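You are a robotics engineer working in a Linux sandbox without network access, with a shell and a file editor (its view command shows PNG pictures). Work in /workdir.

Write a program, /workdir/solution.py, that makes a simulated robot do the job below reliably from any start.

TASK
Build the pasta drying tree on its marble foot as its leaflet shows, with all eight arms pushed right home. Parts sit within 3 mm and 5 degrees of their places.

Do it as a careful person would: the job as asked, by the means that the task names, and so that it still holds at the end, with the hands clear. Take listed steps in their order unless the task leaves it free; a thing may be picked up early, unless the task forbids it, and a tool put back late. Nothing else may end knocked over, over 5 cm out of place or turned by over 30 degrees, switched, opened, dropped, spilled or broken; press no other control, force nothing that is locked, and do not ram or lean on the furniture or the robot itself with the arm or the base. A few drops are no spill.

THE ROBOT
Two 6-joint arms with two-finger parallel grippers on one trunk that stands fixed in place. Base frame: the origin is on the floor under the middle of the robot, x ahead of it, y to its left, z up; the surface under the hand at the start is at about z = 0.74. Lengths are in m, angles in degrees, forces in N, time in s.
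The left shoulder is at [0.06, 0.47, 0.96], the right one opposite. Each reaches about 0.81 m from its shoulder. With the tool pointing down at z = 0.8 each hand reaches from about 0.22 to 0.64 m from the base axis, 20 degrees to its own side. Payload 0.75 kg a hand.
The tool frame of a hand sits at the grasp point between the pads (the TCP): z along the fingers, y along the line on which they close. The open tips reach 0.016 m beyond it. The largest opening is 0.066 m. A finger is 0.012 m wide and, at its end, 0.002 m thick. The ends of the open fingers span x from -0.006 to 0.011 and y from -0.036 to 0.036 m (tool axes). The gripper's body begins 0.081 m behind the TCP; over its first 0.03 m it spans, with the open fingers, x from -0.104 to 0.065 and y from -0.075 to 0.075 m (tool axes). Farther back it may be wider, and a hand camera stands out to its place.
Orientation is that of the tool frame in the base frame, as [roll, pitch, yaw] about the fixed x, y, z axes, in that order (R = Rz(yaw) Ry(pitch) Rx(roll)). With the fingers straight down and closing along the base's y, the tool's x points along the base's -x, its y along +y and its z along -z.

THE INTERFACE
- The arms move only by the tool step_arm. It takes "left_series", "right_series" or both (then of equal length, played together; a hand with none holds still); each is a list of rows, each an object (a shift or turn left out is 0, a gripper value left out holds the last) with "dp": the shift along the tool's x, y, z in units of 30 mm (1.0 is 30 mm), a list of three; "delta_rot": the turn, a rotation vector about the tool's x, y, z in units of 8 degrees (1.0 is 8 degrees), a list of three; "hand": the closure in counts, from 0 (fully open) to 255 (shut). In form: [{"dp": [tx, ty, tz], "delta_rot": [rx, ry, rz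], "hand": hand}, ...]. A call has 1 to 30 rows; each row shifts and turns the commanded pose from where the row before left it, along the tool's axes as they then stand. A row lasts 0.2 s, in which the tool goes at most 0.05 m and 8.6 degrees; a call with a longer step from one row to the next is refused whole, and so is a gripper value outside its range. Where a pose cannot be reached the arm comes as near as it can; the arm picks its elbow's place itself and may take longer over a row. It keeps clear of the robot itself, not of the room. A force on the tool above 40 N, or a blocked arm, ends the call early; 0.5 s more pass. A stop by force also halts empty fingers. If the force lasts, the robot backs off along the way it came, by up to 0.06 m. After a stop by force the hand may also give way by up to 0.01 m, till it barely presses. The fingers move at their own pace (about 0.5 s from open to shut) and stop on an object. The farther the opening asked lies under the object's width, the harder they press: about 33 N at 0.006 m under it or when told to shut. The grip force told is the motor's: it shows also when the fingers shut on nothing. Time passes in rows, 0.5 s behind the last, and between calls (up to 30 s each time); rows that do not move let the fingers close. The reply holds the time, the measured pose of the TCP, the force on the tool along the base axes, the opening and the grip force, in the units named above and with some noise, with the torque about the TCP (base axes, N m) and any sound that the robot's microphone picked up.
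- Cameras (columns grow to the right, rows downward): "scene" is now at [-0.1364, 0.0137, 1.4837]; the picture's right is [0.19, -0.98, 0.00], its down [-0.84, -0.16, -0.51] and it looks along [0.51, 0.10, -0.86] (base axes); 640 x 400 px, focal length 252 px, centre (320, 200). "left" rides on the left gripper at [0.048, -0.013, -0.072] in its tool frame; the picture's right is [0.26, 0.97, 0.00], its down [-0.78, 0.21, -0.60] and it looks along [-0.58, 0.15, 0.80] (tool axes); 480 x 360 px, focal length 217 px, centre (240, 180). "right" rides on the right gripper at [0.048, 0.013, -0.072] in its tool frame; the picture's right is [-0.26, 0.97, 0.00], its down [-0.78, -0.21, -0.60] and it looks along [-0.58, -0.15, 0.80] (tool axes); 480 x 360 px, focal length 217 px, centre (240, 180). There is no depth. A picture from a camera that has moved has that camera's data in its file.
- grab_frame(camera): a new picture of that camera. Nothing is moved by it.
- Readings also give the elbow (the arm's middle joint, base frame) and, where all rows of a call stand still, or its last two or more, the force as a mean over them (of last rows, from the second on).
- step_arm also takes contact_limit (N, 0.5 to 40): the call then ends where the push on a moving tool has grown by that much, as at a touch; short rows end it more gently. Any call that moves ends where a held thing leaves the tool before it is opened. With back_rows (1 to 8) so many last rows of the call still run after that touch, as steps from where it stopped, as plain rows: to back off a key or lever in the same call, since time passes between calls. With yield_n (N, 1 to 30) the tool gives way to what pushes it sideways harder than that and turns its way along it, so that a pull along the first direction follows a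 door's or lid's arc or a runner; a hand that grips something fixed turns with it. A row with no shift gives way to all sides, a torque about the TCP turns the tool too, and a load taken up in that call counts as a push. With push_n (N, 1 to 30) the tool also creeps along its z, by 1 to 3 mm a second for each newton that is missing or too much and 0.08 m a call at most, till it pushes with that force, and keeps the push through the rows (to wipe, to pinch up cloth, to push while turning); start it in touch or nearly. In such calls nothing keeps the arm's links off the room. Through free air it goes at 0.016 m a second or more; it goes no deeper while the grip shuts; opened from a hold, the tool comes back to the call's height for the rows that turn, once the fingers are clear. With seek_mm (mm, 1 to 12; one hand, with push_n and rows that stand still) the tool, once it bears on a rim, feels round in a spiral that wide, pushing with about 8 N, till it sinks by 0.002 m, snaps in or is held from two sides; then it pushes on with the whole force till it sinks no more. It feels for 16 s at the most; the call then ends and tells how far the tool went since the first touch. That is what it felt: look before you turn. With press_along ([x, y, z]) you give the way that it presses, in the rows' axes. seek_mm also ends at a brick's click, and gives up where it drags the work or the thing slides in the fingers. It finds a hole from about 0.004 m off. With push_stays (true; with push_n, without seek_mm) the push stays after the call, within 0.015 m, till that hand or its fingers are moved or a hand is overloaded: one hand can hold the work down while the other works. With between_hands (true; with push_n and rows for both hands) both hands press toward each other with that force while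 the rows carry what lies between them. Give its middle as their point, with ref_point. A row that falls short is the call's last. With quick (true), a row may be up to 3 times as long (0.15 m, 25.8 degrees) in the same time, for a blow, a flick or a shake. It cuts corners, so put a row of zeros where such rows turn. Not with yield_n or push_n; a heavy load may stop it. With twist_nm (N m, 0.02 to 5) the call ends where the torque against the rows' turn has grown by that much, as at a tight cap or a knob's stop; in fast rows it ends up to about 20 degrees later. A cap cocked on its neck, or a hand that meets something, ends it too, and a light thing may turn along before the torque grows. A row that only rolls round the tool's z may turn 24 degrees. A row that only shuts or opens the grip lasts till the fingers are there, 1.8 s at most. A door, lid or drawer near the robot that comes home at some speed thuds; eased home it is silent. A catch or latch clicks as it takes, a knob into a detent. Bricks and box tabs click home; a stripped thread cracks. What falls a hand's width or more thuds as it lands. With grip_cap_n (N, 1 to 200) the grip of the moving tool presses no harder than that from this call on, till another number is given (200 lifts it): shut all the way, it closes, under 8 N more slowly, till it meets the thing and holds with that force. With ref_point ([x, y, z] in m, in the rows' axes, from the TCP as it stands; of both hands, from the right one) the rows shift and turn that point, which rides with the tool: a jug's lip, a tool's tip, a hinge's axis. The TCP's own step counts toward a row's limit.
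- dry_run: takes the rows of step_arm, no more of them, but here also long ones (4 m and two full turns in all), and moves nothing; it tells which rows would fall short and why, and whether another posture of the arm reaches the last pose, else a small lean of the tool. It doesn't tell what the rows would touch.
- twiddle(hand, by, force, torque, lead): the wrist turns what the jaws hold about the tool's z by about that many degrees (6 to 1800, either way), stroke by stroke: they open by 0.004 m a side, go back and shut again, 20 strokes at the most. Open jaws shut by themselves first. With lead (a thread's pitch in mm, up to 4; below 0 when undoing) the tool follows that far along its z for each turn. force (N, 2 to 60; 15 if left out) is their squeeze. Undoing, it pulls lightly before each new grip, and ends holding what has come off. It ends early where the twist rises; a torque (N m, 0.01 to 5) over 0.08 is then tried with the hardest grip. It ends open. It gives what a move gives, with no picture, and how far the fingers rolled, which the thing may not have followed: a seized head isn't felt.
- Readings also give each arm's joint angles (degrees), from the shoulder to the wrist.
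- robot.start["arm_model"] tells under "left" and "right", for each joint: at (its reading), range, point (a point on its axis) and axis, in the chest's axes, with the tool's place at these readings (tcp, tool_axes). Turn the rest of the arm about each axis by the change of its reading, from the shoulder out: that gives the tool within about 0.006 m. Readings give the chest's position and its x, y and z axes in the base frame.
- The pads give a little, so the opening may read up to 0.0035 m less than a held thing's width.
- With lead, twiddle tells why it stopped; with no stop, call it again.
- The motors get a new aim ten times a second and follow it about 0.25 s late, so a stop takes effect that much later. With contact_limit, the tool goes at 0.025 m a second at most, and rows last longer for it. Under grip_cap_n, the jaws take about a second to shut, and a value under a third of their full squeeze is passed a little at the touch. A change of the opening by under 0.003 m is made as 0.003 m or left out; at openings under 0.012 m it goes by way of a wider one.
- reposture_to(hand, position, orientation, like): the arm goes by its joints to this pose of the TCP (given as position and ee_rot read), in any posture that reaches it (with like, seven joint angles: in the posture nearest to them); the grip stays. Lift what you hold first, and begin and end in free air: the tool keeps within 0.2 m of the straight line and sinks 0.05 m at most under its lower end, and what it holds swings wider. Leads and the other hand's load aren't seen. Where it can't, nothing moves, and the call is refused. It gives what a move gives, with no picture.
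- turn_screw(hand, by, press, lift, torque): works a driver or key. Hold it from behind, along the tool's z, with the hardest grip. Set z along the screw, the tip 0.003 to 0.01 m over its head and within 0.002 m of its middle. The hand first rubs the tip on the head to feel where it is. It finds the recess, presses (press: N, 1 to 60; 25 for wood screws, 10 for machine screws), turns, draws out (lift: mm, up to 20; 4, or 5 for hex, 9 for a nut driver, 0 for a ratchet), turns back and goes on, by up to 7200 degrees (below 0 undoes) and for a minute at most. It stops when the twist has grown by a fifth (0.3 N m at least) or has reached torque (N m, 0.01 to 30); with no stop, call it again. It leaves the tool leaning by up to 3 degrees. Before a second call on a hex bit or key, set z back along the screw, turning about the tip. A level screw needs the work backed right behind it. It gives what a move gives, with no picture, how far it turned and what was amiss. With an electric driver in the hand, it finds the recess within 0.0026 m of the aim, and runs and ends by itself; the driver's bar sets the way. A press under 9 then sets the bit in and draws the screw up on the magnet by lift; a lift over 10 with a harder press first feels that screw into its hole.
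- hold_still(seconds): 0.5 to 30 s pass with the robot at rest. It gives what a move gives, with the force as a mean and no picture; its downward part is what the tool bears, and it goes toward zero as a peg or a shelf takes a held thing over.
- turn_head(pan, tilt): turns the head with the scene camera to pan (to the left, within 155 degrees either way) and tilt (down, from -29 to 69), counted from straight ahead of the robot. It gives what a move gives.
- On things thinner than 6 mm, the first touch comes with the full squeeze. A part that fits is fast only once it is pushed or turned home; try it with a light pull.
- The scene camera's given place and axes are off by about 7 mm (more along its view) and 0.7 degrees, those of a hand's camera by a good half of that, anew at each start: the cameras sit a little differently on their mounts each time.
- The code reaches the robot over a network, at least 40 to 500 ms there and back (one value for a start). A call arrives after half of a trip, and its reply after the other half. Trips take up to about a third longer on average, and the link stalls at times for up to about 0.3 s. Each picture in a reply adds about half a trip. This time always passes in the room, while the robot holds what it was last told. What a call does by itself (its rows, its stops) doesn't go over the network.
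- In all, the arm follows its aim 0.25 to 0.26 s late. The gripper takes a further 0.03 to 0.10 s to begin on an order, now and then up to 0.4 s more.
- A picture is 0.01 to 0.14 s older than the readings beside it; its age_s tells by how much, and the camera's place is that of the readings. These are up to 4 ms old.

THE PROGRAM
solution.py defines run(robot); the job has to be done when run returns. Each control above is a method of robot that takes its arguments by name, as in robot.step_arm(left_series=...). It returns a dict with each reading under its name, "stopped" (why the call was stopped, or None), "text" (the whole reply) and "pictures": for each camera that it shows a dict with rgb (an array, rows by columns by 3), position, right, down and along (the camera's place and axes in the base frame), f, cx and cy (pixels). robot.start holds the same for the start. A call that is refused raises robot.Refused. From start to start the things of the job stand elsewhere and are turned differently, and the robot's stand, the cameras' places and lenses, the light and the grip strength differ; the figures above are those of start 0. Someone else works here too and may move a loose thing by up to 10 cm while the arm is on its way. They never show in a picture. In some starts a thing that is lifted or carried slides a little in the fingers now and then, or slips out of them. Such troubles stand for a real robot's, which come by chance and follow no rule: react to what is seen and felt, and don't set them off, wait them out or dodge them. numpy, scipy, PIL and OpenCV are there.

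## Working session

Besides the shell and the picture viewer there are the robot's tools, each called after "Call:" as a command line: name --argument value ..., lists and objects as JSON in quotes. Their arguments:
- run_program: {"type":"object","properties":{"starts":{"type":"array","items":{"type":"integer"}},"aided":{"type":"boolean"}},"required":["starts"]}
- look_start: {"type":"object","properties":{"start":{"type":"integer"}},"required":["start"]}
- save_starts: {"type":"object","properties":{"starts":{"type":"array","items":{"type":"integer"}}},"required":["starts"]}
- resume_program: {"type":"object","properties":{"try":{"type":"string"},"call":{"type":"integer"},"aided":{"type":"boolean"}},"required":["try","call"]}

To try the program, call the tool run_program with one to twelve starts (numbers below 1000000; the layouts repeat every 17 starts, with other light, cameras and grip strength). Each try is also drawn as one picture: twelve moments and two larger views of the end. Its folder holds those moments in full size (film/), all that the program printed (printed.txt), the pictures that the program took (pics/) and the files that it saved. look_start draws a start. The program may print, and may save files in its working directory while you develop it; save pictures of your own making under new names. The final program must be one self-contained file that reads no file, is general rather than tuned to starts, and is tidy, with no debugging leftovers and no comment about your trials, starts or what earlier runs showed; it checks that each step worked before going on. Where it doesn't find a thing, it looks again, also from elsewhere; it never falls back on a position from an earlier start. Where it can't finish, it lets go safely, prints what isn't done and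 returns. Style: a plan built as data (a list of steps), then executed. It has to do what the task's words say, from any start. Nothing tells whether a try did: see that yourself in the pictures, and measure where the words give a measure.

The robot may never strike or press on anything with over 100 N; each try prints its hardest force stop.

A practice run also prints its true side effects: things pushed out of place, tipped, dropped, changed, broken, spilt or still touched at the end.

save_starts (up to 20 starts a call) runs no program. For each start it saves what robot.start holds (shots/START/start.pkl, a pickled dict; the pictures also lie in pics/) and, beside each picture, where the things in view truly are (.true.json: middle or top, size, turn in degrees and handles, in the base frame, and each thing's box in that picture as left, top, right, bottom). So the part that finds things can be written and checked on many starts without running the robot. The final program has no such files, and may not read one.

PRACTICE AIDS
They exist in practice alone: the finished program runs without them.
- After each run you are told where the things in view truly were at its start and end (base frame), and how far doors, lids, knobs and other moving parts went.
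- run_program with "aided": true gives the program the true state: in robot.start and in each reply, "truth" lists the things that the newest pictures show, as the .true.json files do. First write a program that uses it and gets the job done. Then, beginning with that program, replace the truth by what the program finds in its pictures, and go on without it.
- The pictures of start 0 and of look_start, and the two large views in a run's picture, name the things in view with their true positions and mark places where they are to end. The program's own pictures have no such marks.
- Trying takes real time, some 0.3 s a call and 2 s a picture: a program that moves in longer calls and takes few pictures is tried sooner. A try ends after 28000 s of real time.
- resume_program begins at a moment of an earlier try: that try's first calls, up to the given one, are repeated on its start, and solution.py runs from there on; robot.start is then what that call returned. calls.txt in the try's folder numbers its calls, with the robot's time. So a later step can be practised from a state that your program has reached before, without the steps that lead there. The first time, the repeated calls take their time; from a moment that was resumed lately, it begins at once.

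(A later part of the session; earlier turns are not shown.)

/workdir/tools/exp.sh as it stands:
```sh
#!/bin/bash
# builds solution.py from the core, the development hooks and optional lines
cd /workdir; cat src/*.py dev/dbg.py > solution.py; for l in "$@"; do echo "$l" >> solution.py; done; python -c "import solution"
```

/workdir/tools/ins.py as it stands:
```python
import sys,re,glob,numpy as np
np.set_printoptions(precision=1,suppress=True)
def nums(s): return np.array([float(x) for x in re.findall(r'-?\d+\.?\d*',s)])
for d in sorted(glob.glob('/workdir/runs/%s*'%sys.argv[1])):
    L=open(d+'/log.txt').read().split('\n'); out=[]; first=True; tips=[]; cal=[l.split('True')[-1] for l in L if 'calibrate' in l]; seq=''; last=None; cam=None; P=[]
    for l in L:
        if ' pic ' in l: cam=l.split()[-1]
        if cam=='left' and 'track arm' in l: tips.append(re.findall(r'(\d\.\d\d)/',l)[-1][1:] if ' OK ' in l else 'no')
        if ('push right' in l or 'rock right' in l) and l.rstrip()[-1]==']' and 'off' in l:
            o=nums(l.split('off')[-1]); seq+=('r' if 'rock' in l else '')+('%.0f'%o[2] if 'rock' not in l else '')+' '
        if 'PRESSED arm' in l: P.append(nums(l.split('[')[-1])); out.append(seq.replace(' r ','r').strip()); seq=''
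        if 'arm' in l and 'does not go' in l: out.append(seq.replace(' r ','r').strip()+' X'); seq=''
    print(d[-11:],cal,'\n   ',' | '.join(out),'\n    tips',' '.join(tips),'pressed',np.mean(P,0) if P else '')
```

Call:
run_program --starts '[18,19,20,21,22,23,24,25,26,27,30,33]' --aided true

```text
start 18: the program ran to its end; ended at 1256 s after 571 calls; force stops 0; side effects: none; picture: runs/024_start18/film.png
truly, at the start (base frame, m): marble foot middle [0.497, -0.041, 0.76], turned -116.0 degrees; tall column middle [0.452, 0.168, 0.812], turned 16.0 degrees; dark hub middle [0.373, 0.223, 0.765], turned 135.0 degrees; short spacer middle [0.511, 0.271, 0.767], turned -82.0 degrees; teal hub middle [0.346, -0.082, 0.765], turned 19.0 degrees; ball finial middle [0.452, 0.345, 0.766], turned 19.0 degrees; drying arm middle [0.364, -0.307, 0.761], turned 0.0 degrees; drying arm middle [0.398, -0.302, 0.761], turned 0.0 degrees; drying arm middle [0.433, -0.297, 0.761], turned 0.0 degrees; drying arm middle [0.468, -0.291, 0.761], turned 0.0 degrees; drying arm middle [0.502, -0.286, 0.761], turned 0.0 degrees; drying arm middle [0.537, -0.281, 0.761], turned 0.0 degrees; drying arm middle [0.571, -0.276, 0.761], turned 0.0 degrees; drying arm middle [0.606, -0.271, 0.761], turned 0.0 degrees; arm rest middle [0.485, -0.289, 0.75], turned -82.0 degrees; leaflet middle [0.749, -0.22, 0.873], turned -90.0 degrees
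truly, at the end (base frame, m): marble foot middle [0.419, -0.009, 0.76], turned -40.0 degrees; tall column middle [0.419, -0.009, 0.838], turned 141.0 degrees; dark hub middle [0.419, -0.009, 0.921], turned -39.0 degrees; short spacer middle [0.419, -0.009, 0.959], turned -40.0 degrees; teal hub middle [0.419, -0.009, 0.997], turned 49.0 degrees; ball finial middle [0.42, -0.009, 1.034], turned 49.0 degrees; drying arm middle [0.5, 0.0, 0.919], turned -174.0 degrees; drying arm middle [0.409, 0.072, 0.919], turned -84.0 degrees; drying arm middle [0.338, -0.019, 0.919], turned 6.0 degrees; drying arm middle [0.429, -0.09, 0.919], turned 96.0 degrees; drying arm middle [0.48, -0.064, 0.995], turned 139.0 degrees; drying arm middle [0.471, 0.053, 0.995], turned -130.0 degrees; drying arm middle [0.359, 0.044, 0.995], turned 44.0 degrees; drying arm middle [0.366, -0.07, 0.995], turned 49.0 degrees
[21] trouble (make room for the tree): the teal hub was not seen where it should be
[571] calls 571 pics 128 cpu 80

start 19: the program ran to its end; ended at 1285 s after 569 calls; force stops 0; side effects: none; picture: runs/024_start19/film.png
truly, at the start (base frame, m): marble foot middle [0.437, 0.084, 0.76], turned -116.0 degrees; tall column middle [0.584, 0.178, 0.812], turned -52.0 degrees; dark hub middle [0.422, 0.32, 0.765], turned 42.0 degrees; short spacer middle [0.498, 0.39, 0.767], turned -93.0 degrees; teal hub middle [0.546, 0.29, 0.765], turned 43.0 degrees; ball finial middle [0.4, 0.226, 0.766], turned 70.0 degrees; drying arm middle [0.352, -0.114, 0.761], turned 0.0 degrees; drying arm middle [0.386, -0.124, 0.761], turned 0.0 degrees; drying arm middle [0.419, -0.133, 0.761], turned 0.0 degrees; drying arm middle [0.453, -0.143, 0.761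], turned 0.0 degrees; drying arm middle [0.487, -0.152, 0.761], turned 0.0 degrees; drying arm middle [0.521, -0.161, 0.761], turned 0.0 degrees; drying arm middle [0.554, -0.171, 0.761], turned 0.0 degrees; drying arm middle [0.588, -0.18, 0.761], turned 0.0 degrees; arm rest middle [0.47, -0.147, 0.75], turned -106.0 degrees
truly, at the end (base frame, m): marble foot middle [0.446, 0.091, 0.76], turned -20.0 degrees; tall column middle [0.446, 0.091, 0.838], turned 70.0 degrees; dark hub middle [0.446, 0.091, 0.921], turned 69.0 degrees; short spacer middle [0.446, 0.091, 0.959], turned -23.0 degrees; teal hub middle [0.446, 0.091, 0.997], turned 156.0 degrees; ball finial middle [0.446, 0.091, 1.034], turned -24.0 degrees; drying arm middle [0.52, 0.126, 0.919], turned -156.0 degrees; drying arm middle [0.411, 0.165, 0.919], turned -66.0 degrees; drying arm middle [0.372, 0.056, 0.919], turned 24.0 degrees; drying arm middle [0.48, 0.017, 0.919], turned 114.0 degrees; drying arm middle [0.52, 0.058, 0.995], turned 156.0 degrees; drying arm middle [0.478, 0.165, 0.995], turned -113.0 degrees; drying arm middle [0.371, 0.122, 0.995], turned -23.0 degrees; drying arm middle [0.413, 0.017, 0.995], turned 66.0 degrees
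[69] trouble (put the dark hub on the column): the dark hub is turned another way
[179] trouble (push arm 2 of 4 home in the dark hub): the arm 6 does not go into its fit
[375] trouble (push arm 1 of 4 home in the teal hub): the arm 4 does not go into its fit
[569] calls 569 pics 137 cpu 86

start 20: the program ran to its end; ended at 1550 s after 675 calls; force stops 0; side effects: none; picture: runs/024_start20/film.png
truly, at the start (base frame, m): marble foot middle [0.411, 0.025, 0.76], turned -116.0 degrees; tall column middle [0.372, 0.262, 0.812], turned -9.0 degrees; dark hub middle [0.263, 0.369, 0.765], turned 145.0 degrees; short spacer middle [0.33, 0.177, 0.767], turned 122.0 degrees; teal hub middle [0.461, 0.332, 0.765], turned 152.0 degrees; ball finial middle [0.22, 0.211, 0.766], turned 97.0 degrees; drying arm middle [0.237, -0.288, 0.761], turned 0.0 degrees; drying arm middle [0.27, -0.275, 0.761], turned 0.0 degrees; drying arm middle [0.302, -0.263, 0.761], turned 0.0 degrees; drying arm middle [0.335, -0.25, 0.761], turned 0.0 degrees; drying arm middle [0.368, -0.238, 0.761], turned 0.0 degrees; drying arm middle [0.4, -0.225, 0.761], turned 0.0 degrees; drying arm middle [0.433, -0.213, 0.761], turned 0.0 degrees; drying arm middle [0.466, -0.2, 0.761], turned 0.0 degrees; arm rest middle [0.351, -0.244, 0.75], turned -69.0 degrees; leaflet middle [0.638, -0.175, 0.873], turned -92.0 degrees
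truly, at the end (base frame, m): marble foot middle [0.371, 0.017, 0.76], turned -45.0 degrees; tall column middle [0.371, 0.017, 0.838], turned 46.0 degrees; dark hub middle [0.371, 0.017, 0.921], turned -42.0 degrees; short spacer middle [0.371, 0.017, 0.959], turned 49.0 degrees; teal hub middle [0.371, 0.017, 0.997], turned -130.0 degrees; ball finial middle [0.371, 0.017, 1.034], turned 51.0 degrees; drying arm middle [0.453, 0.022, 0.919], turned -177.0 degrees; drying arm middle [0.365, 0.099, 0.919], turned -87.0 degrees; drying arm middle [0.289, 0.011, 0.919], turned 3.0 degrees; drying arm middle [0.377, -0.065, 0.919], turned 93.0 degrees; drying arm middle [0.435, -0.034, 0.995], turned 141.0 degrees; drying arm middle [0.422, 0.08, 0.995], turned -129.0 degrees; drying arm middle [0.307, 0.068, 0.995], turned -39.0 degrees; drying arm middle [0.321, -0.047, 0.995], turned 51.0 degrees; arm rest middle [0.352, -0.244, 0.75], turned -69.0 degrees
[402] trouble (push arm 1 of 4 home in the teal hub): the arm 4 does not go into its fit
[466] trouble (push arm 2 of 4 home in the teal hub): the arm 5 does not go into its fit
[576] trouble (push arm 4 of 4 home in the teal hub): the arm 2 does not go into its fit
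[596] trouble (push arm 4 of 4 home in the teal hub): the arm 2 does not go into its fit
[655] trouble (put the finial on the teal hub): the finial does not go into its fit
[675] calls 675 pics 154 cpu 98

start 21: the program ran to its end; ended at 1191 s after 589 calls; force stops 0; side effects: none; picture: runs/024_start21/film.png
truly, at the start (base frame, m): marble foot middle [0.485, -0.086, 0.76], turned -107.0 degrees; tall column middle [0.397, 0.189, 0.812], turned 42.0 degrees; dark hub middle [0.495, 0.241, 0.765], turned -64.0 degrees; short spacer middle [0.433, 0.361, 0.767], turned 117.0 degrees; teal hub middle [0.438, 0.073, 0.765], turned 178.0 degrees; ball finial middle [0.335, 0.049, 0.766], turned 24.0 degrees; drying arm middle [0.359, -0.309, 0.761], turned 0.0 degrees; drying arm middle [0.394, -0.309, 0.761], turned 0.0 degrees; drying arm middle [0.429, -0.308, 0.761], turned 0.0 degrees; drying arm middle [0.464, -0.307, 0.761], turned 0.0 degrees; drying arm middle [0.499, -0.306, 0.761], turned 0.0 degrees; drying arm middle [0.534, -0.305, 0.761], turned 0.0 degrees; drying arm middle [0.569, -0.304, 0.761], turned 0.0 degrees; drying arm middle [0.604, -0.304, 0.761], turned 0.0 degrees; arm rest middle [0.481, -0.306, 0.75], turned -89.0 degrees; leaflet middle [0.749, -0.22, 0.873], turned -90.0 degrees
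truly, at the end (base frame, m): marble foot middle [0.38, -0.044, 0.76], turned -49.0 degrees; tall column middle [0.38, -0.044, 0.838], turned 40.0 degrees; dark hub middle [0.38, -0.044, 0.921], turned -49.0 degrees; short spacer middle [0.38, -0.044, 0.959], turned 131.0 degrees; teal hub middle [0.38, -0.044, 0.997], turned 130.0 degrees; ball finial middle [0.38, -0.044, 1.034], turned 130.0 degrees; drying arm middle [0.461, -0.048, 0.919], turned 176.0 degrees; drying arm middle [0.384, 0.037, 0.919], turned -94.0 degrees; drying arm middle [0.298, -0.04, 0.919], turned -4.0 degrees; drying arm middle [0.376, -0.126, 0.919], turned 86.0 degrees; drying arm middle [0.43, -0.108, 0.995], turned 129.0 degrees; drying arm middle [0.443, 0.006, 0.995], turned -141.0 degrees; drying arm middle [0.329, 0.019, 0.995], turned -51.0 degrees; drying arm middle [0.317, -0.095, 0.995], turned 39.0 degrees
[72] trouble (bring the foot within reach): the foot was not seen where it should be
[589] calls 589 pics 133 cpu 81

start 22: the program ran to its end; ended at 1239 s after 631 calls; force stops 0; side effects: none; picture: runs/024_start22/film.png
truly, at the start (base frame, m): marble foot middle [0.421, -0.003, 0.76], turned 179.0 degrees; tall column middle [0.567, -0.003, 0.812], turned -67.0 degrees; dark hub middle [0.427, 0.343, 0.765], turned -118.0 degrees; short spacer middle [0.302, 0.192, 0.767], turned 3.0 degrees; teal hub middle [0.452, 0.211, 0.765], turned -26.0 degrees; ball finial middle [0.297, 0.299, 0.766], turned 116.0 degrees; drying arm middle [0.301, -0.182, 0.761], turned 0.0 degrees; drying arm middle [0.336, -0.183, 0.761], turned 0.0 degrees; drying arm middle [0.371, -0.185, 0.761], turned 0.0 degrees; drying arm middle [0.406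, -0.187, 0.761], turned 0.0 degrees; drying arm middle [0.441, -0.189, 0.761], turned 0.0 degrees; drying arm middle [0.476, -0.191, 0.761], turned 0.0 degrees; drying arm middle [0.511, -0.192, 0.761], turned 0.0 degrees; drying arm middle [0.546, -0.194, 0.761], turned 0.0 degrees; arm rest middle [0.424, -0.188, 0.75], turned -93.0 degrees; leaflet middle [0.715, -0.225, 0.873], turned -89.0 degrees
truly, at the end (base frame, m): marble foot middle [0.378, 0.032, 0.76], turned -42.0 degrees; tall column middle [0.378, 0.032, 0.838], turned 137.0 degrees; dark hub middle [0.378, 0.032, 0.921], turned 47.0 degrees; short spacer middle [0.378, 0.032, 0.959], turned 137.0 degrees; teal hub middle [0.378, 0.032, 0.997], turned 47.0 degrees; ball finial middle [0.378, 0.032, 1.034], turned 47.0 degrees; drying arm middle [0.459, 0.036, 0.919], turned -178.0 degrees; drying arm middle [0.373, 0.113, 0.919], turned -87.0 degrees; drying arm middle [0.296, 0.027, 0.919], turned 2.0 degrees; drying arm middle [0.382, -0.049, 0.919], turned 92.0 degrees; drying arm middle [0.437, -0.024, 0.995], turned 137.0 degrees; drying arm middle [0.434, 0.09, 0.995], turned -133.0 degrees; drying arm middle [0.318, 0.087, 0.995], turned -43.0 degrees; drying arm middle [0.322, -0.028, 0.995], turned 47.0 degrees
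[85] trouble (put the column on the foot): the column could not be taken as it lay
[177] trouble (push arm 1 of 4 home in the dark hub): the arm 8 is not quite home
[631] calls 631 pics 138 cpu 91

start 23: the program ran to its end; ended at 1144 s after 581 calls; force stops 0; side effects: none; picture: runs/024_start23/film.png
truly, at the start (base frame, m): marble foot middle [0.385, 0.021, 0.76], turned -90.0 degrees; tall column middle [0.459, 0.196, 0.812], turned -146.0 degrees; dark hub middle [0.533, -0.007, 0.765], turned 164.0 degrees; short spacer middle [0.436, 0.314, 0.767], turned 58.0 degrees; teal hub middle [0.53, 0.114, 0.765], turned -104.0 degrees; ball finial middle [0.543, 0.317, 0.766], turned 117.0 degrees; drying arm middle [0.284, -0.232, 0.761], turned 0.0 degrees; drying arm middle [0.319, -0.234, 0.761], turned 0.0 degrees; drying arm middle [0.354, -0.236, 0.761], turned 0.0 degrees; drying arm middle [0.389, -0.237, 0.761], turned 0.0 degrees; drying arm middle [0.424, -0.239, 0.761], turned 0.0 degrees; drying arm middle [0.459, -0.24, 0.761], turned 0.0 degrees; drying arm middle [0.494, -0.242, 0.761], turned 0.0 degrees; drying arm middle [0.529, -0.243, 0.761], turned 0.0 degrees; arm rest middle [0.406, -0.238, 0.75], turned -93.0 degrees; leaflet middle [0.694, -0.177, 0.873], turned -89.0 degrees
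truly, at the end (base frame, m): marble foot middle [0.39, 0.028, 0.76], turned 59.0 degrees; tall column middle [0.39, 0.028, 0.838], turned -120.0 degrees; dark hub middle [0.39, 0.028, 0.921], turned -32.0 degrees; short spacer middle [0.39, 0.028, 0.959], turned -121.0 degrees; teal hub middle [0.39, 0.028, 0.997], turned 60.0 degrees; ball finial middle [0.391, 0.028, 1.034], turned 150.0 degrees; drying arm middle [0.47, 0.049, 0.919], turned -166.0 degrees; drying arm middle [0.37, 0.107, 0.919], turned -76.0 degrees; drying arm middle [0.312, 0.007, 0.919], turned 14.0 degrees; drying arm middle [0.411, -0.051, 0.919], turned 104.0 degrees; drying arm middle [0.461, -0.012, 0.995], turned 150.0 degrees; drying arm middle [0.43, 0.099, 0.995], turned -120.0 degrees; drying arm middle [0.321, 0.07, 0.995], turned -31.0 degrees; drying arm middle [0.349, -0.042, 0.995], turned 60.0 degrees
[581] calls 581 pics 127 cpu 79

start 24: the program ran to its end; ended at 1381 s after 599 calls; force stops 0; side effects: none; picture: runs/024_start24/film.png
truly, at the start (base frame, m): marble foot middle [0.32, -0.057, 0.76], turned -83.0 degrees; tall column middle [0.38, 0.242, 0.812], turned -6.0 degrees; dark hub middle [0.276, 0.326, 0.765], turned 88.0 degrees; short spacer middle [0.498, 0.088, 0.767], turned 150.0 degrees; teal hub middle [0.331, 0.13, 0.765], turned 128.0 degrees; ball finial middle [0.238, 0.121, 0.766], turned -81.0 degrees; drying arm middle [0.248, -0.308, 0.761], turned 0.0 degrees; drying arm middle [0.283, -0.31, 0.761], turned 0.0 degrees; drying arm middle [0.318, -0.313, 0.761], turned 0.0 degrees; drying arm middle [0.353, -0.316, 0.761], turned 0.0 degrees; drying arm middle [0.388, -0.319, 0.761], turned 0.0 degrees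; drying arm middle [0.423, -0.321, 0.761], turned 0.0 degrees; drying arm middle [0.458, -0.324, 0.761], turned 0.0 degrees; drying arm middle [0.493, -0.327, 0.761], turned 0.0 degrees; arm rest middle [0.37, -0.317, 0.75], turned -94.0 degrees; leaflet middle [0.651, 0.16, 0.873], turned 90.0 degrees
truly, at the end (base frame, m): marble foot middle [0.328, -0.056, 0.76], turned 44.0 degrees; tall column middle [0.328, -0.056, 0.838], turned 134.0 degrees; dark hub middle [0.328, -0.056, 0.921], turned -138.0 degrees; short spacer middle [0.328, -0.056, 0.959], turned -49.0 degrees; teal hub middle [0.328, -0.055, 0.997], turned -139.0 degrees; ball finial middle [0.328, -0.055, 1.034], turned 41.0 degrees; drying arm middle [0.41, -0.058, 0.919], turned 178.0 degrees; drying arm middle [0.33, 0.026, 0.919], turned -92.0 degrees; drying arm middle [0.246, -0.054, 0.919], turned -2.0 degrees; drying arm middle [0.326, -0.137, 0.919], turned 88.0 degrees; drying arm middle [0.38, -0.119, 0.995], turned 130.0 degrees; drying arm middle [0.389, -0.001, 0.995], turned -139.0 degrees; drying arm middle [0.274, 0.006, 0.995], turned -49.0 degrees; drying arm middle [0.265, -0.107, 0.995], turned 40.0 degrees; arm rest middle [0.374, -0.318, 0.75], turned -94.0 degrees
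[47] trouble (make room for the tree): the teal hub is turned another way
[599] calls 599 pics 136 cpu 87

start 25: the program ran to its end; ended at 1218 s after 613 calls; force stops 0; side effects: none; picture: runs/024_start25/film.png
truly, at the start (base frame, m): marble foot middle [0.385, -0.126, 0.76], turned -154.0 degrees; tall column middle [0.524, 0.3, 0.812], turned -17.0 degrees; dark hub middle [0.325, 0.267, 0.765], turned 166.0 degrees; short spacer middle [0.514, 0.115, 0.767], turned -25.0 degrees; teal hub middle [0.515, 0.028, 0.765], turned 176.0 degrees; ball finial middle [0.509, 0.225, 0.766], turned -60.0 degrees; drying arm middle [0.318, -0.359, 0.761], turned 0.0 degrees; drying arm middle [0.353, -0.36, 0.761], turned 0.0 degrees; drying arm middle [0.388, -0.361, 0.761], turned 0.0 degrees; drying arm middle [0.423, -0.361, 0.761], turned 0.0 degrees; drying arm middle [0.458, -0.362, 0.761], turned 0.0 degrees; drying arm middle [0.493, -0.363, 0.761], turned 0.0 degrees; drying arm middle [0.528, -0.363, 0.761], turned 0.0 degrees; drying arm middle [0.563, -0.364, 0.761], turned 0.0 degrees; arm rest middle [0.44, -0.362, 0.75], turned -91.0 degrees; leaflet middle [0.699, -0.27, 0.873], turned -90.0 degrees
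truly, at the end (base frame, m): marble foot middle [0.345, -0.055, 0.76], turned -51.0 degrees; tall column middle [0.345, -0.055, 0.838], turned -50.0 degrees; dark hub middle [0.345, -0.055, 0.921], turned -49.0 degrees; short spacer middle [0.345, -0.055, 0.959], turned -138.0 degrees; teal hub middle [0.345, -0.055, 0.997], turned -138.0 degrees; ball finial middle [0.345, -0.055, 1.034], turned -137.0 degrees; drying arm middle [0.426, -0.059, 0.919], turned 177.0 degrees; drying arm middle [0.349, 0.026, 0.919], turned -178.0 degrees; drying arm middle [0.263, -0.051, 0.919], turned -4.0 degrees; drying arm middle [0.341, -0.136, 0.919], turned 87.0 degrees; drying arm middle [0.4, -0.115, 0.995], turned 132.0 degrees; drying arm middle [0.406, -0.002, 0.995], turned -139.0 degrees; drying arm middle [0.292, 0.006, 0.995], turned -49.0 degrees; drying arm middle [0.285, -0.11, 0.995], turned 42.0 degrees; arm rest middle [0.44, -0.362, 0.75], turned -91.0 degrees
[110] trouble (put the dark hub on the column): the dark hub is turned another way
[460] trouble (push arm 2 of 4 home in the teal hub): the arm 6 does not go into its fit
[613] calls 613 pics 140 cpu 94

start 26: the program ran to its end; ended at 1351 s after 587 calls; force stops 0; side effects: none; picture: runs/024_start26/film.png
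truly, at the start (base frame, m): marble foot middle [0.528, -0.201, 0.76], turned 156.0 degrees; tall column middle [0.541, -0.041, 0.812], turned -84.0 degrees; dark hub middle [0.578, 0.095, 0.765], turned -117.0 degrees; short spacer middle [0.43, 0.268, 0.767], turned -32.0 degrees; teal hub middle [0.46, 0.118, 0.765], turned -74.0 degrees; ball finial middle [0.635, 0.296, 0.766], turned 76.0 degrees; drying arm middle [0.365, -0.41, 0.761], turned 0.0 degrees; drying arm middle [0.4, -0.411, 0.761], turned 0.0 degrees; drying arm middle [0.435, -0.412, 0.761], turned 0.0 degrees; drying arm middle [0.47, -0.413, 0.761], turned 0.0 degrees; drying arm middle [0.505, -0.415, 0.761], turned 0.0 degrees; drying arm middle [0.54, -0.416, 0.761], turned 0.0 degrees; drying arm middle [0.575, -0.417, 0.761], turned 0.0 degrees; drying arm middle [0.61, -0.418, 0.761], turned 0.0 degrees; arm rest middle [0.488, -0.414, 0.75], turned -92.0 degrees
truly, at the end (base frame, m): marble foot middle [0.42, -0.014, 0.76], turned -43.0 degrees; tall column middle [0.42, -0.014, 0.838], turned 46.0 degrees; dark hub middle [0.42, -0.014, 0.921], turned -44.0 degrees; short spacer middle [0.42, -0.014, 0.959], turned 136.0 degrees; teal hub middle [0.42, -0.014, 0.997], turned -44.0 degrees; ball finial middle [0.42, -0.014, 1.034], turned 46.0 degrees; drying arm middle [0.502, -0.01, 0.919], turned -178.0 degrees; drying arm middle [0.416, 0.067, 0.919], turned -88.0 degrees; drying arm middle [0.338, -0.018, 0.919], turned 2.0 degrees; drying arm middle [0.424, -0.095, 0.919], turned 92.0 degrees; drying arm middle [0.478, -0.071, 0.995], turned 136.0 degrees; drying arm middle [0.475, 0.046, 0.995], turned -134.0 degrees; drying arm middle [0.362, 0.043, 0.995], turned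 -44.0 degrees; drying arm middle [0.363, -0.072, 0.995], turned 46.0 degrees; arm rest middle [0.484, -0.414, 0.75], turned -92.0 degrees
[30] trouble (make room for the tree): the left arm can't reach a pose
[587] calls 587 pics 136 cpu 86

start 27: the program ran to its end; ended at 1181 s after 596 calls; force stops 0; side effects: none; picture: runs/024_start27/film.png
truly, at the start (base frame, m): marble foot middle [0.592, 0.084, 0.76], turned 7.0 degrees; tall column middle [0.539, 0.215, 0.812], turned -3.0 degrees; dark hub middle [0.43, 0.099, 0.765], turned -98.0 degrees; short spacer middle [0.591, 0.31, 0.767], turned -44.0 degrees; teal hub middle [0.686, 0.382, 0.765], turned 150.0 degrees; ball finial middle [0.488, 0.406, 0.766], turned 172.0 degrees; drying arm middle [0.457, -0.254, 0.761], turned 0.0 degrees; drying arm middle [0.491, -0.262, 0.761], turned 0.0 degrees; drying arm middle [0.525, -0.269, 0.761], turned 0.0 degrees; drying arm middle [0.559, -0.276, 0.761], turned 0.0 degrees; drying arm middle [0.594, -0.283, 0.761], turned 0.0 degrees; drying arm middle [0.628, -0.29, 0.761], turned 0.0 degrees; drying arm middle [0.662, -0.297, 0.761], turned 0.0 degrees; drying arm middle [0.696, -0.304, 0.761], turned 0.0 degrees; arm rest middle [0.577, -0.279, 0.75], turned -102.0 degrees
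truly, at the end (base frame, m): marble foot middle [0.51, 0.068, 0.76], turned 146.0 degrees; tall column middle [0.51, 0.068, 0.838], turned 146.0 degrees; dark hub middle [0.51, 0.068, 0.921], turned -35.0 degrees; short spacer middle [0.51, 0.068, 0.959], turned -36.0 degrees; teal hub middle [0.51, 0.068, 0.997], turned 144.0 degrees; ball finial middle [0.51, 0.068, 1.034], turned -126.0 degrees; drying arm middle [0.592, 0.085, 0.919], turned -169.0 degrees; drying arm middle [0.493, 0.148, 0.919], turned -79.0 degrees; drying arm middle [0.43, 0.051, 0.919], turned 11.0 degrees; drying arm middle [0.527, -0.012, 0.919], turned 101.0 degrees; drying arm middle [0.574, 0.018, 0.995], turned 143.0 degrees; drying arm middle [0.558, 0.133, 0.995], turned -126.0 degrees; drying arm middle [0.444, 0.115, 0.995], turned -36.0 degrees; drying arm middle [0.462, 0.002, 0.995], turned 140.0 degrees
[52] trouble (bring the foot within reach): the foot slipped in the left hand
[596] calls 596 pics 129 cpu 79

start 30: the program ran to its end; ended at 1121 s after 562 calls; force stops 0; side effects: none; picture: runs/024_start30/film.png
truly, at the start (base frame, m): marble foot middle [0.442, 0.049, 0.76], turned 16.0 degrees; tall column middle [0.532, 0.43, 0.812], turned 176.0 degrees; dark hub middle [0.411, 0.479, 0.765], turned 130.0 degrees; short spacer middle [0.576, 0.068, 0.767], turned 90.0 degrees; teal hub middle [0.438, 0.326, 0.765], turned 13.0 degrees; ball finial middle [0.429, 0.197, 0.766], turned 49.0 degrees; drying arm middle [0.348, -0.18, 0.761], turned 0.0 degrees; drying arm middle [0.382, -0.186, 0.761], turned 0.0 degrees; drying arm middle [0.417, -0.191, 0.761], turned 0.0 degrees; drying arm middle [0.451, -0.197, 0.761],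 turned 0.0 degrees; drying arm middle [0.486, -0.202, 0.761], turned 0.0 degrees; drying arm middle [0.52, -0.208, 0.761], turned 0.0 degrees; drying arm middle [0.555, -0.213, 0.761], turned 0.0 degrees; drying arm middle [0.589, -0.219, 0.761], turned 0.0 degrees; arm rest middle [0.468, -0.2, 0.75], turned -99.0 degrees
truly, at the end (base frame, m): marble foot middle [0.44, 0.049, 0.76], turned 152.0 degrees; tall column middle [0.44, 0.049, 0.838], turned 61.0 degrees; dark hub middle [0.44, 0.049, 0.921], turned -119.0 degrees; short spacer middle [0.44, 0.049, 0.959], turned 60.0 degrees; teal hub middle [0.44, 0.05, 0.997], turned 149.0 degrees; ball finial middle [0.44, 0.05, 1.034], turned 149.0 degrees; drying arm middle [0.518, 0.073, 0.919], turned -163.0 degrees; drying arm middle [0.416, 0.127, 0.919], turned -74.0 degrees; drying arm middle [0.362, 0.025, 0.919], turned 16.0 degrees; drying arm middle [0.464, -0.029, 0.919], turned 106.0 degrees; drying arm middle [0.51, 0.008, 0.995], turned 149.0 degrees; drying arm middle [0.48, 0.12, 0.995], turned -120.0 degrees; drying arm middle [0.369, 0.09, 0.995], turned -30.0 degrees; drying arm middle [0.398, -0.02, 0.995], turned 59.0 degrees
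[562] calls 562 pics 132 cpu 91

start 33: the program ran to its end; ended at 1187 s after 581 calls; force stops 0; side effects: none; picture: runs/024_start33/film.png
truly, at the start (base frame, m): marble foot middle [0.446, 0.03, 0.76], turned 91.0 degrees; tall column middle [0.539, 0.313, 0.812], turned -162.0 degrees; dark hub middle [0.423, 0.214, 0.765], turned 167.0 degrees; short spacer middle [0.338, 0.171, 0.767], turned 78.0 degrees; teal hub middle [0.538, 0.204, 0.765], turned 109.0 degrees; ball finial middle [0.425, 0.326, 0.766], turned 158.0 degrees; drying arm middle [0.324, -0.3, 0.761], turned 0.0 degrees; drying arm middle [0.359, -0.297, 0.761], turned 0.0 degrees; drying arm middle [0.394, -0.294, 0.761], turned 0.0 degrees; drying arm middle [0.429, -0.291, 0.761], turned 0.0 degrees; drying arm middle [0.464, -0.288, 0.761], turned 0.0 degrees; drying arm middle [0.498, -0.285, 0.761], turned 0.0 degrees; drying arm middle [0.533, -0.282, 0.761], turned 0.0 degrees; drying arm middle [0.568, -0.279, 0.761], turned 0.0 degrees; arm rest middle [0.446, -0.29, 0.75], turned -85.0 degrees; leaflet middle [0.699, -0.22, 0.873], turned -90.0 degrees
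truly, at the end (base frame, m): marble foot middle [0.433, 0.026, 0.76], turned -126.0 degrees; tall column middle [0.432, 0.026, 0.838], turned -127.0 degrees; dark hub middle [0.432, 0.025, 0.921], turned 143.0 degrees; short spacer middle [0.432, 0.025, 0.959], turned 52.0 degrees; teal hub middle [0.432, 0.026, 0.997], turned -40.0 degrees; ball finial middle [0.432, 0.026, 1.034], turned 50.0 degrees; drying arm middle [0.513, 0.039, 0.919], turned -172.0 degrees; drying arm middle [0.419, 0.106, 0.919], turned -82.0 degrees; drying arm middle [0.352, 0.012, 0.919], turned 9.0 degrees; drying arm middle [0.446, -0.055, 0.919], turned 98.0 degrees; drying arm middle [0.495, -0.027, 0.995], turned 140.0 degrees; drying arm middle [0.485, 0.088, 0.995], turned -130.0 degrees; drying arm middle [0.371, 0.078, 0.995], turned -40.0 degrees; drying arm middle [0.38, -0.037, 0.995], turned 50.0 degrees
[581] calls 581 pics 133 cpu 84
```

```bash
cd /workdir; ls runs/024_start18 | grep -v "^pic[0-9]\|^fit\|^state"; ls runs/024_start18/film; cat runs/024_start18/printed.txt; ls shots shots/0 shots/0/pics; python tools/ins.py 024
```

```text
calls.txt
film
film.png
log.txt
pics
printed.txt
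solution.py
00_0s.png
01_48s.png
02_91s.png
03_137s.png
04_204s.png
05_284s.png
06_439s.png
07_609s.png
08_798s.png
09_936s.png
10_1097s.png
11_1256s.png
[21] trouble (make room for the tree): the teal hub was not seen where it should be
[571] calls 571 pics 128 cpu 80
shots:
0
1
10
11
12
13
14
15
16
2
3
4
5
6
7
8
9

shots/0:
pics
start.pkl

shots/0/pics:
000_left.json
000_left.png
000_left.true.json
000_right.json
000_right.png
000_right.true.json
000_scene.json
000_scene.png
000_scene.true.json
024_start18 [' [ 41.8 -14.4 -63.1]', ' [ 52.1  13.4 -72.6]'] 
    17 12 -0 | 21r11 -1 -1 | 16 10 -0 | 16 10 -0 | 18 12 -0 | 16 11 1 | 16 10 0 | 16 11 0 
    tips .97 .82 .85 .00 .94 .85 .83 .87 .83 .74 .81 .86 pressed [-0.3 -0.9 -0.3  0.3  0.7 -0. ]
024_start19 [' [ 44.  -12.9 -69.8]', ' [ 50.7   8.8 -68.6]'] 
    19r11 -2 -2r | 19r19r20r19r X | 17 10 -2 -2 | 21r11 -1 | 16 10 -1 | 22r X | 16 10 -0 | 22r11 -0 | 16 10 -0 | 16 11 0 
    tips .77 .73 .65 .74 .79 .75 .67 .94 .96 .96 pressed [-0.1 -0.5 -0.6  0.4  1.2  0. ]
024_start20 [' [ 51.9  -9.  -74.9]', ' [ 47.1  15.3 -65.5]'] 
    16 10 0 | 16 12 0 | 18 11 0 | 17 12 0 | 22r X | 17 11 1 | 22r X | 17 10 0 | 22r12 -1 | 22r X | 21r X | 20r13 8r-2r 
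    tips .96 .86 .90 .00 .98 .91 .85 .83 .92 .55 no .65 .80 pressed [-0.1 -0.3  0.1  0.3  0.8 -0.1]
024_start21 [' [ 43.8 -14.8 -69.4]', ' [ 44.9  12.3 -67.1]'] 
    20r12 0 | 17 10 -1 | 16 11 -0 | 15 11 0 | 15 9 0 | 17 10 0 | 23r12 1 | 16 10 0 
    tips .88 .92 .92 .00 .00 .96 .00 .95 .76 .89 .98 pressed [ 0.5 -0.5  0.2  0.4  0.2 -0.1]
024_start22 [' [ 46.3 -11.2 -75.4]', ' [ 42.4   6.1 -72.1]'] 
    17 11 0 | 1 | 22r10 0 | 16 10 1 | 16 10 0 | 22r13 0 | 22r11 1 | 16 9 0 | 22r11 -0 
    tips .81 .93 .90 .98 .00 .00 .96 .85 .00 .96 pressed [ 1.2 -0.4  0.5  0.5  0.4 -0. ]
024_start23 [' [ 48.2 -14.9 -77.5]', ' [ 48.9  14.8 -69.8]'] 
    22r10 0 | 16 11 -0 | 18 11 -1 | 17 12 -1 -1 | 22r12 -0 | 22r12 0 | 22r10 0 | 17 11 -0 
    tips .98 .92 .83 .96 .93 .73 .73 .60 pressed [-0.2 -0.9 -0.2  0.3  0.3  0.1]
024_start24 [' [ 46.  -11.9 -70.2]', ' [ 43.9  14.3 -69.6]'] 
    16 10 0 | 16 9 -1 | 16 10 0 | 15 9 -0 | 15 10 -0 | 15 9 1 | 15 10 1 | 15 9 1 
    tips .84 .86 .88 .79 .92 .92 .92 .94 pressed [ 0.6 -1.3  0.3  0.9  0.6 -0.1]
024_start25 [' [ 44.5 -11.4 -71. ]', ' [ 50.1  12.8 -69.6]'] 
    16 9 0 | 17 11 0 | 16 9 -0 | 16 10 -0 | 19 12 0 | 21r X | 19 11 -0 | 21r11 -0 | 22r11 0 
    tips .96 .92 .92 .94 .71 .86 .98 .74 .85 pressed [-0.1 -0.7 -0.2  0.4  0.6  0. ]
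024_start26 [' [ 41.5 -12.6 -67.6]', ' [ 52.1  16.5 -77.2]'] 
    21r12 1 | 22r13 0 | 22r12 -0 | 18 12 0 | 17 11 0 | 18 12 0 | 22r12 0 | 22r12 0 
    tips .96 .92 .98 .69 .73 .89 .81 .83 pressed [ 0.7 -0.4  0.3  0.3  0.3  0.1]
024_start27 [' [ 45.8 -13.8 -73.1]', ' [ 46.6  15.2 -67.8]'] 
    19r13 0 | 17 11 -0 | 22r12 -0 | 17 10 -0 | 17 11 -0 | 22r11 -0 | 22r11 0 | 16 10 -0 
    tips .64 .69 .64 .77 .66 .65 .69 .70 .68 pressed [-0.  -0.6 -0.1  0.3  0.3  0. ]
024_start30 [' [ 47.2 -15.  -76.9]', ' [ 42.4  13.7 -64.1]'] 
    17 11 -0 | 18 12 0 | 15 10 -0 | 18 11 -0 | 22r10 -0 | 16 9 0 | 16 11 0 | 22r10 0 
    tips .80 .82 .77 .74 .82 .77 .72 .89 pressed [ 0.  -0.8  0.1  0.4  0.5  0. ]
024_start33 [' [ 50.2 -15.3 -74.6]', ' [ 47.1  13.1 -68.4]'] 
    18 11 -0 | 16 10 -0 | 16 11 -1 | 18 12 -0 | 22r12 -0 | 15 9 0 | 16 9 0 | 15 10 1 
    tips .91 .93 .81 .78 .82 .87 .77 .80 pressed [ 0.5 -0.8  0.   0.5  0.3  0. ]
```

View /workdir/runs/024_start33/film.png

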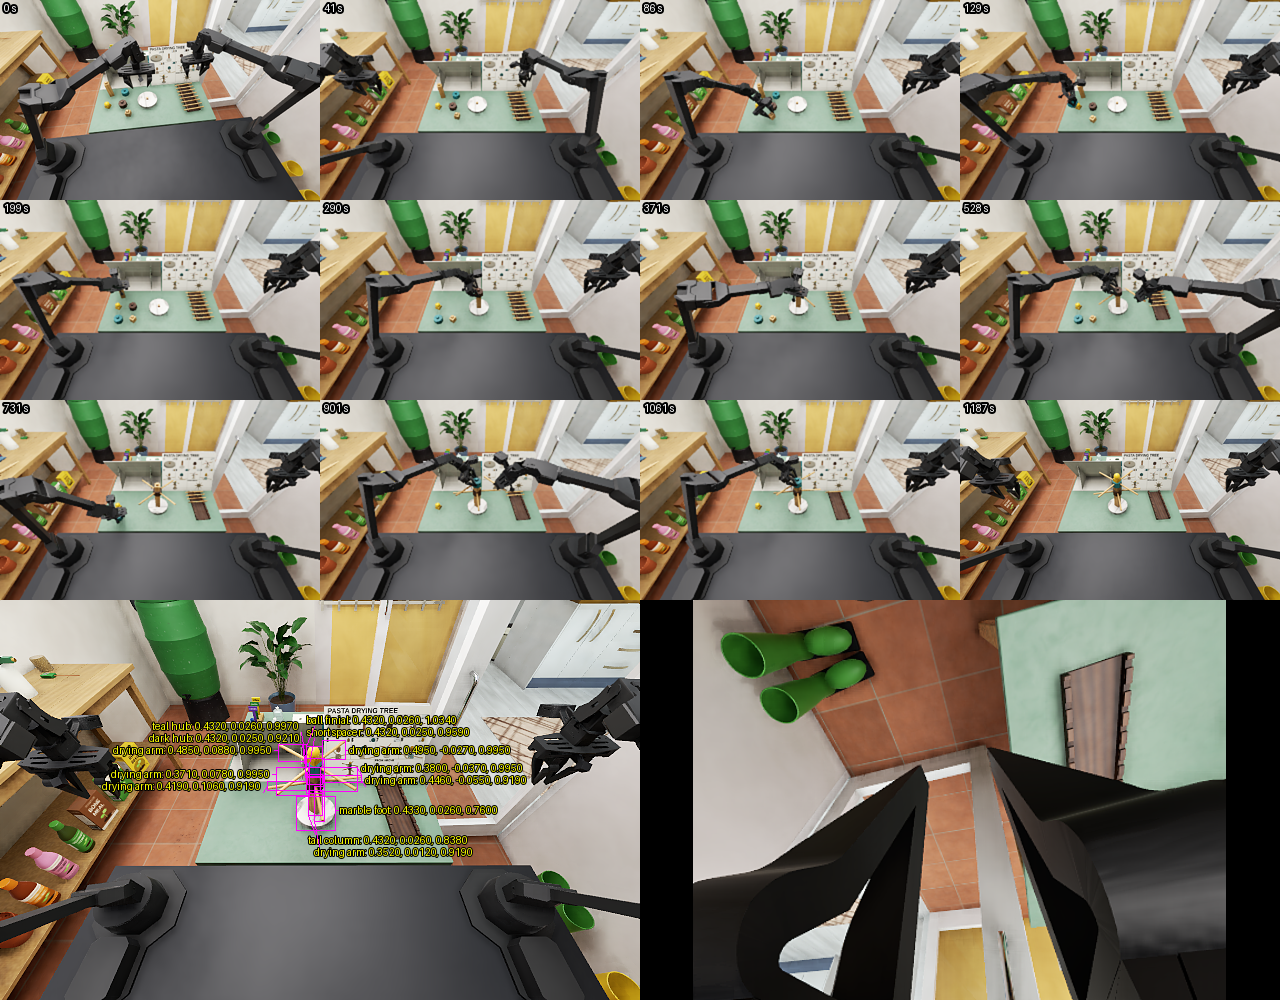

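```bash
cd /workdir; ls runs/024_start33/pics | head; cat > /tmp/leaf.py <<'E'
import cv2,glob,json,numpy as np,re
ims=[]
for s in [ '023_start0','024_start18','024_start19','024_start20','024_start21','024_start22','024_start23','024_start24','024_start25','024_start26','024_start27','023_start11','023_start12','024_start30','023_start14','023_start15','024_start33']:
    f=sorted(glob.glob('/workdir/runs/%s/pics/*scene.png'%s))
    f=[x for x in f if not x.split('/')[-1].startswith('000')]
    im=cv2.imread(f[0]); c=im[80:190,200:470]
    c=cv2.resize(c,None,fx=2,fy=2,interpolation=cv2.INTER_CUBIC); cv2.putText(c,s,(2,12),0,0.45,(0,0,255),1); ims.append(c)
ims.append(ims[0]*0)
cv2.imwrite('/tmp/m.png',np.vstack([np.hstack(ims[k:k+3]) for k in range(0,18,3)]))
E
python /tmp/leaf.py
```

```text
000_left.json
000_left.png
000_right.json
000_right.png
000_scene.json
000_scene.png
002_left.json
002_left.png
006_right.json
006_right.png
```

View /tmp/m.png

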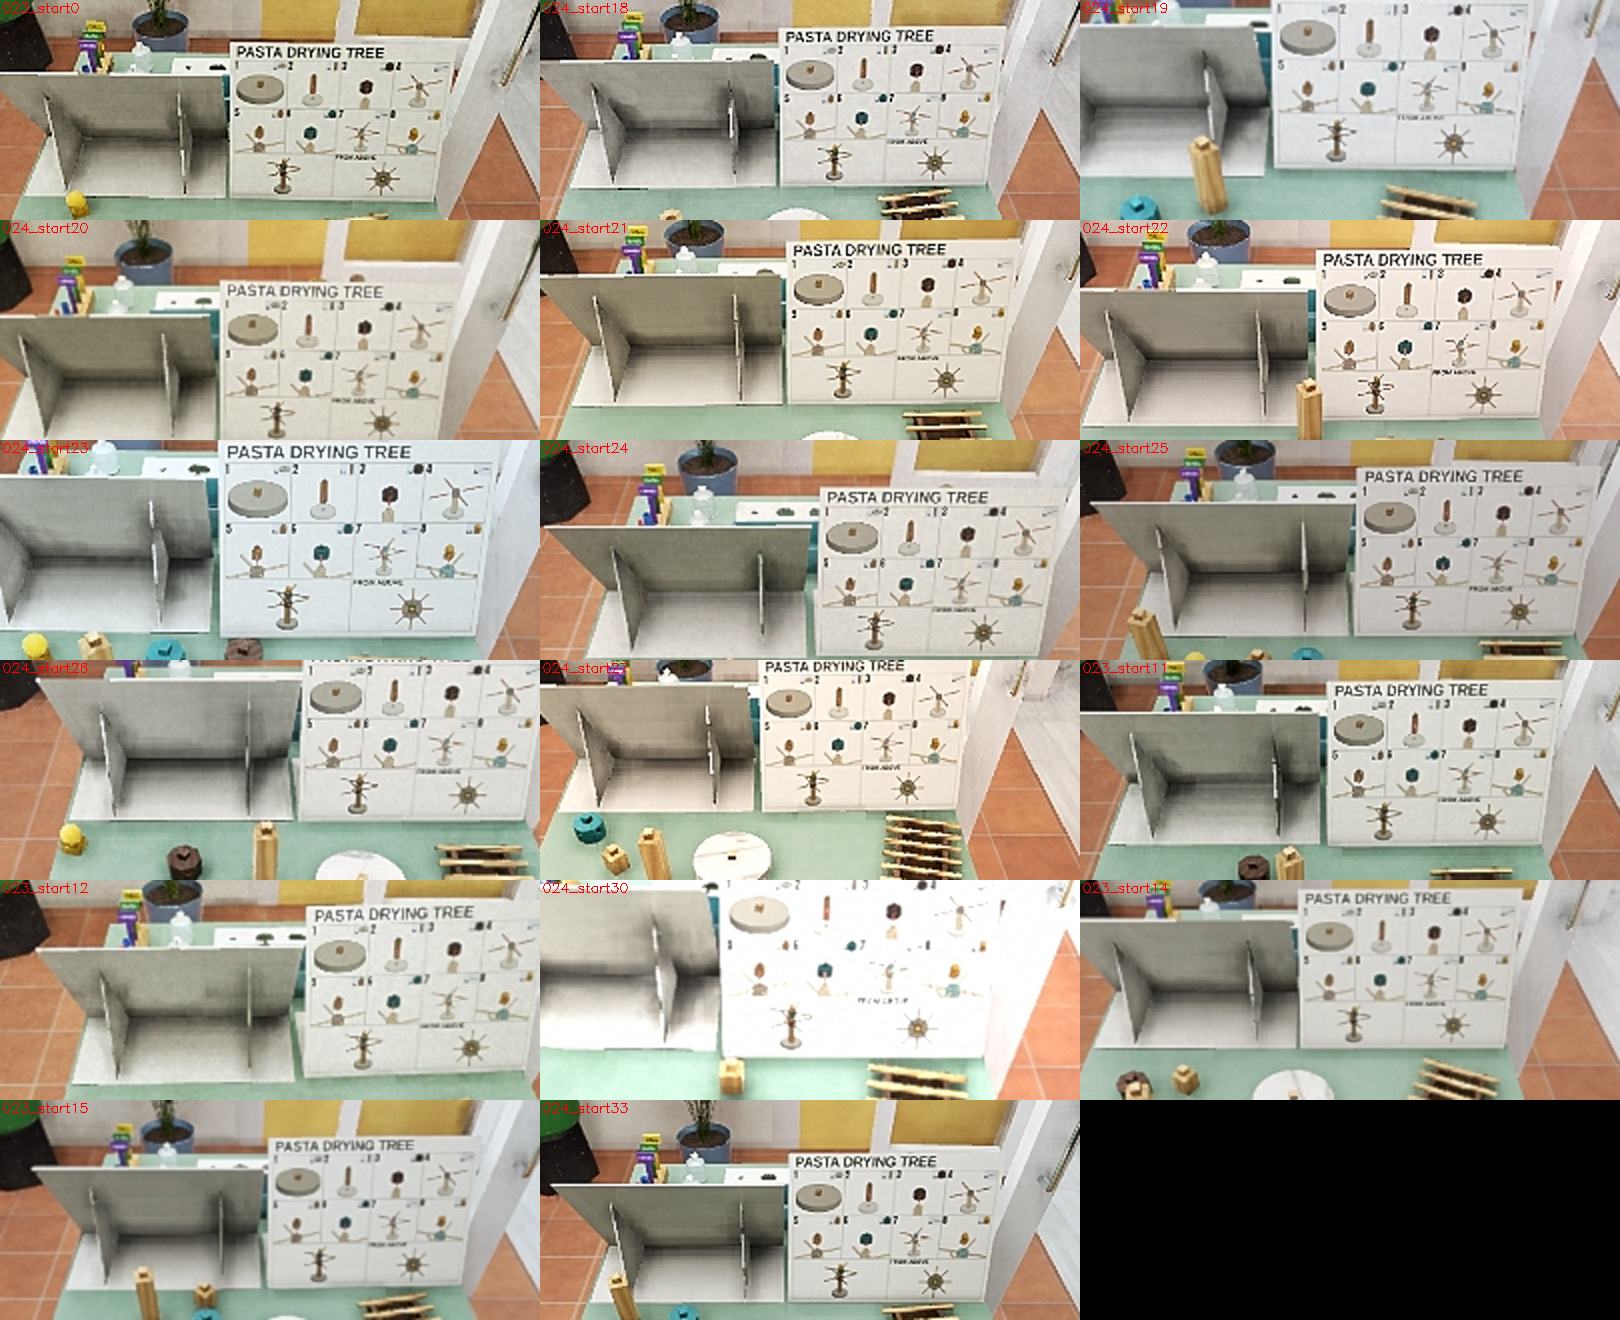

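```bash
cd /workdir; cp -r src /workdir/dev/src_024; tools/exp.sh "MAXFAIL=30" "D.drop=0.3"
```

```text
(no output)
```

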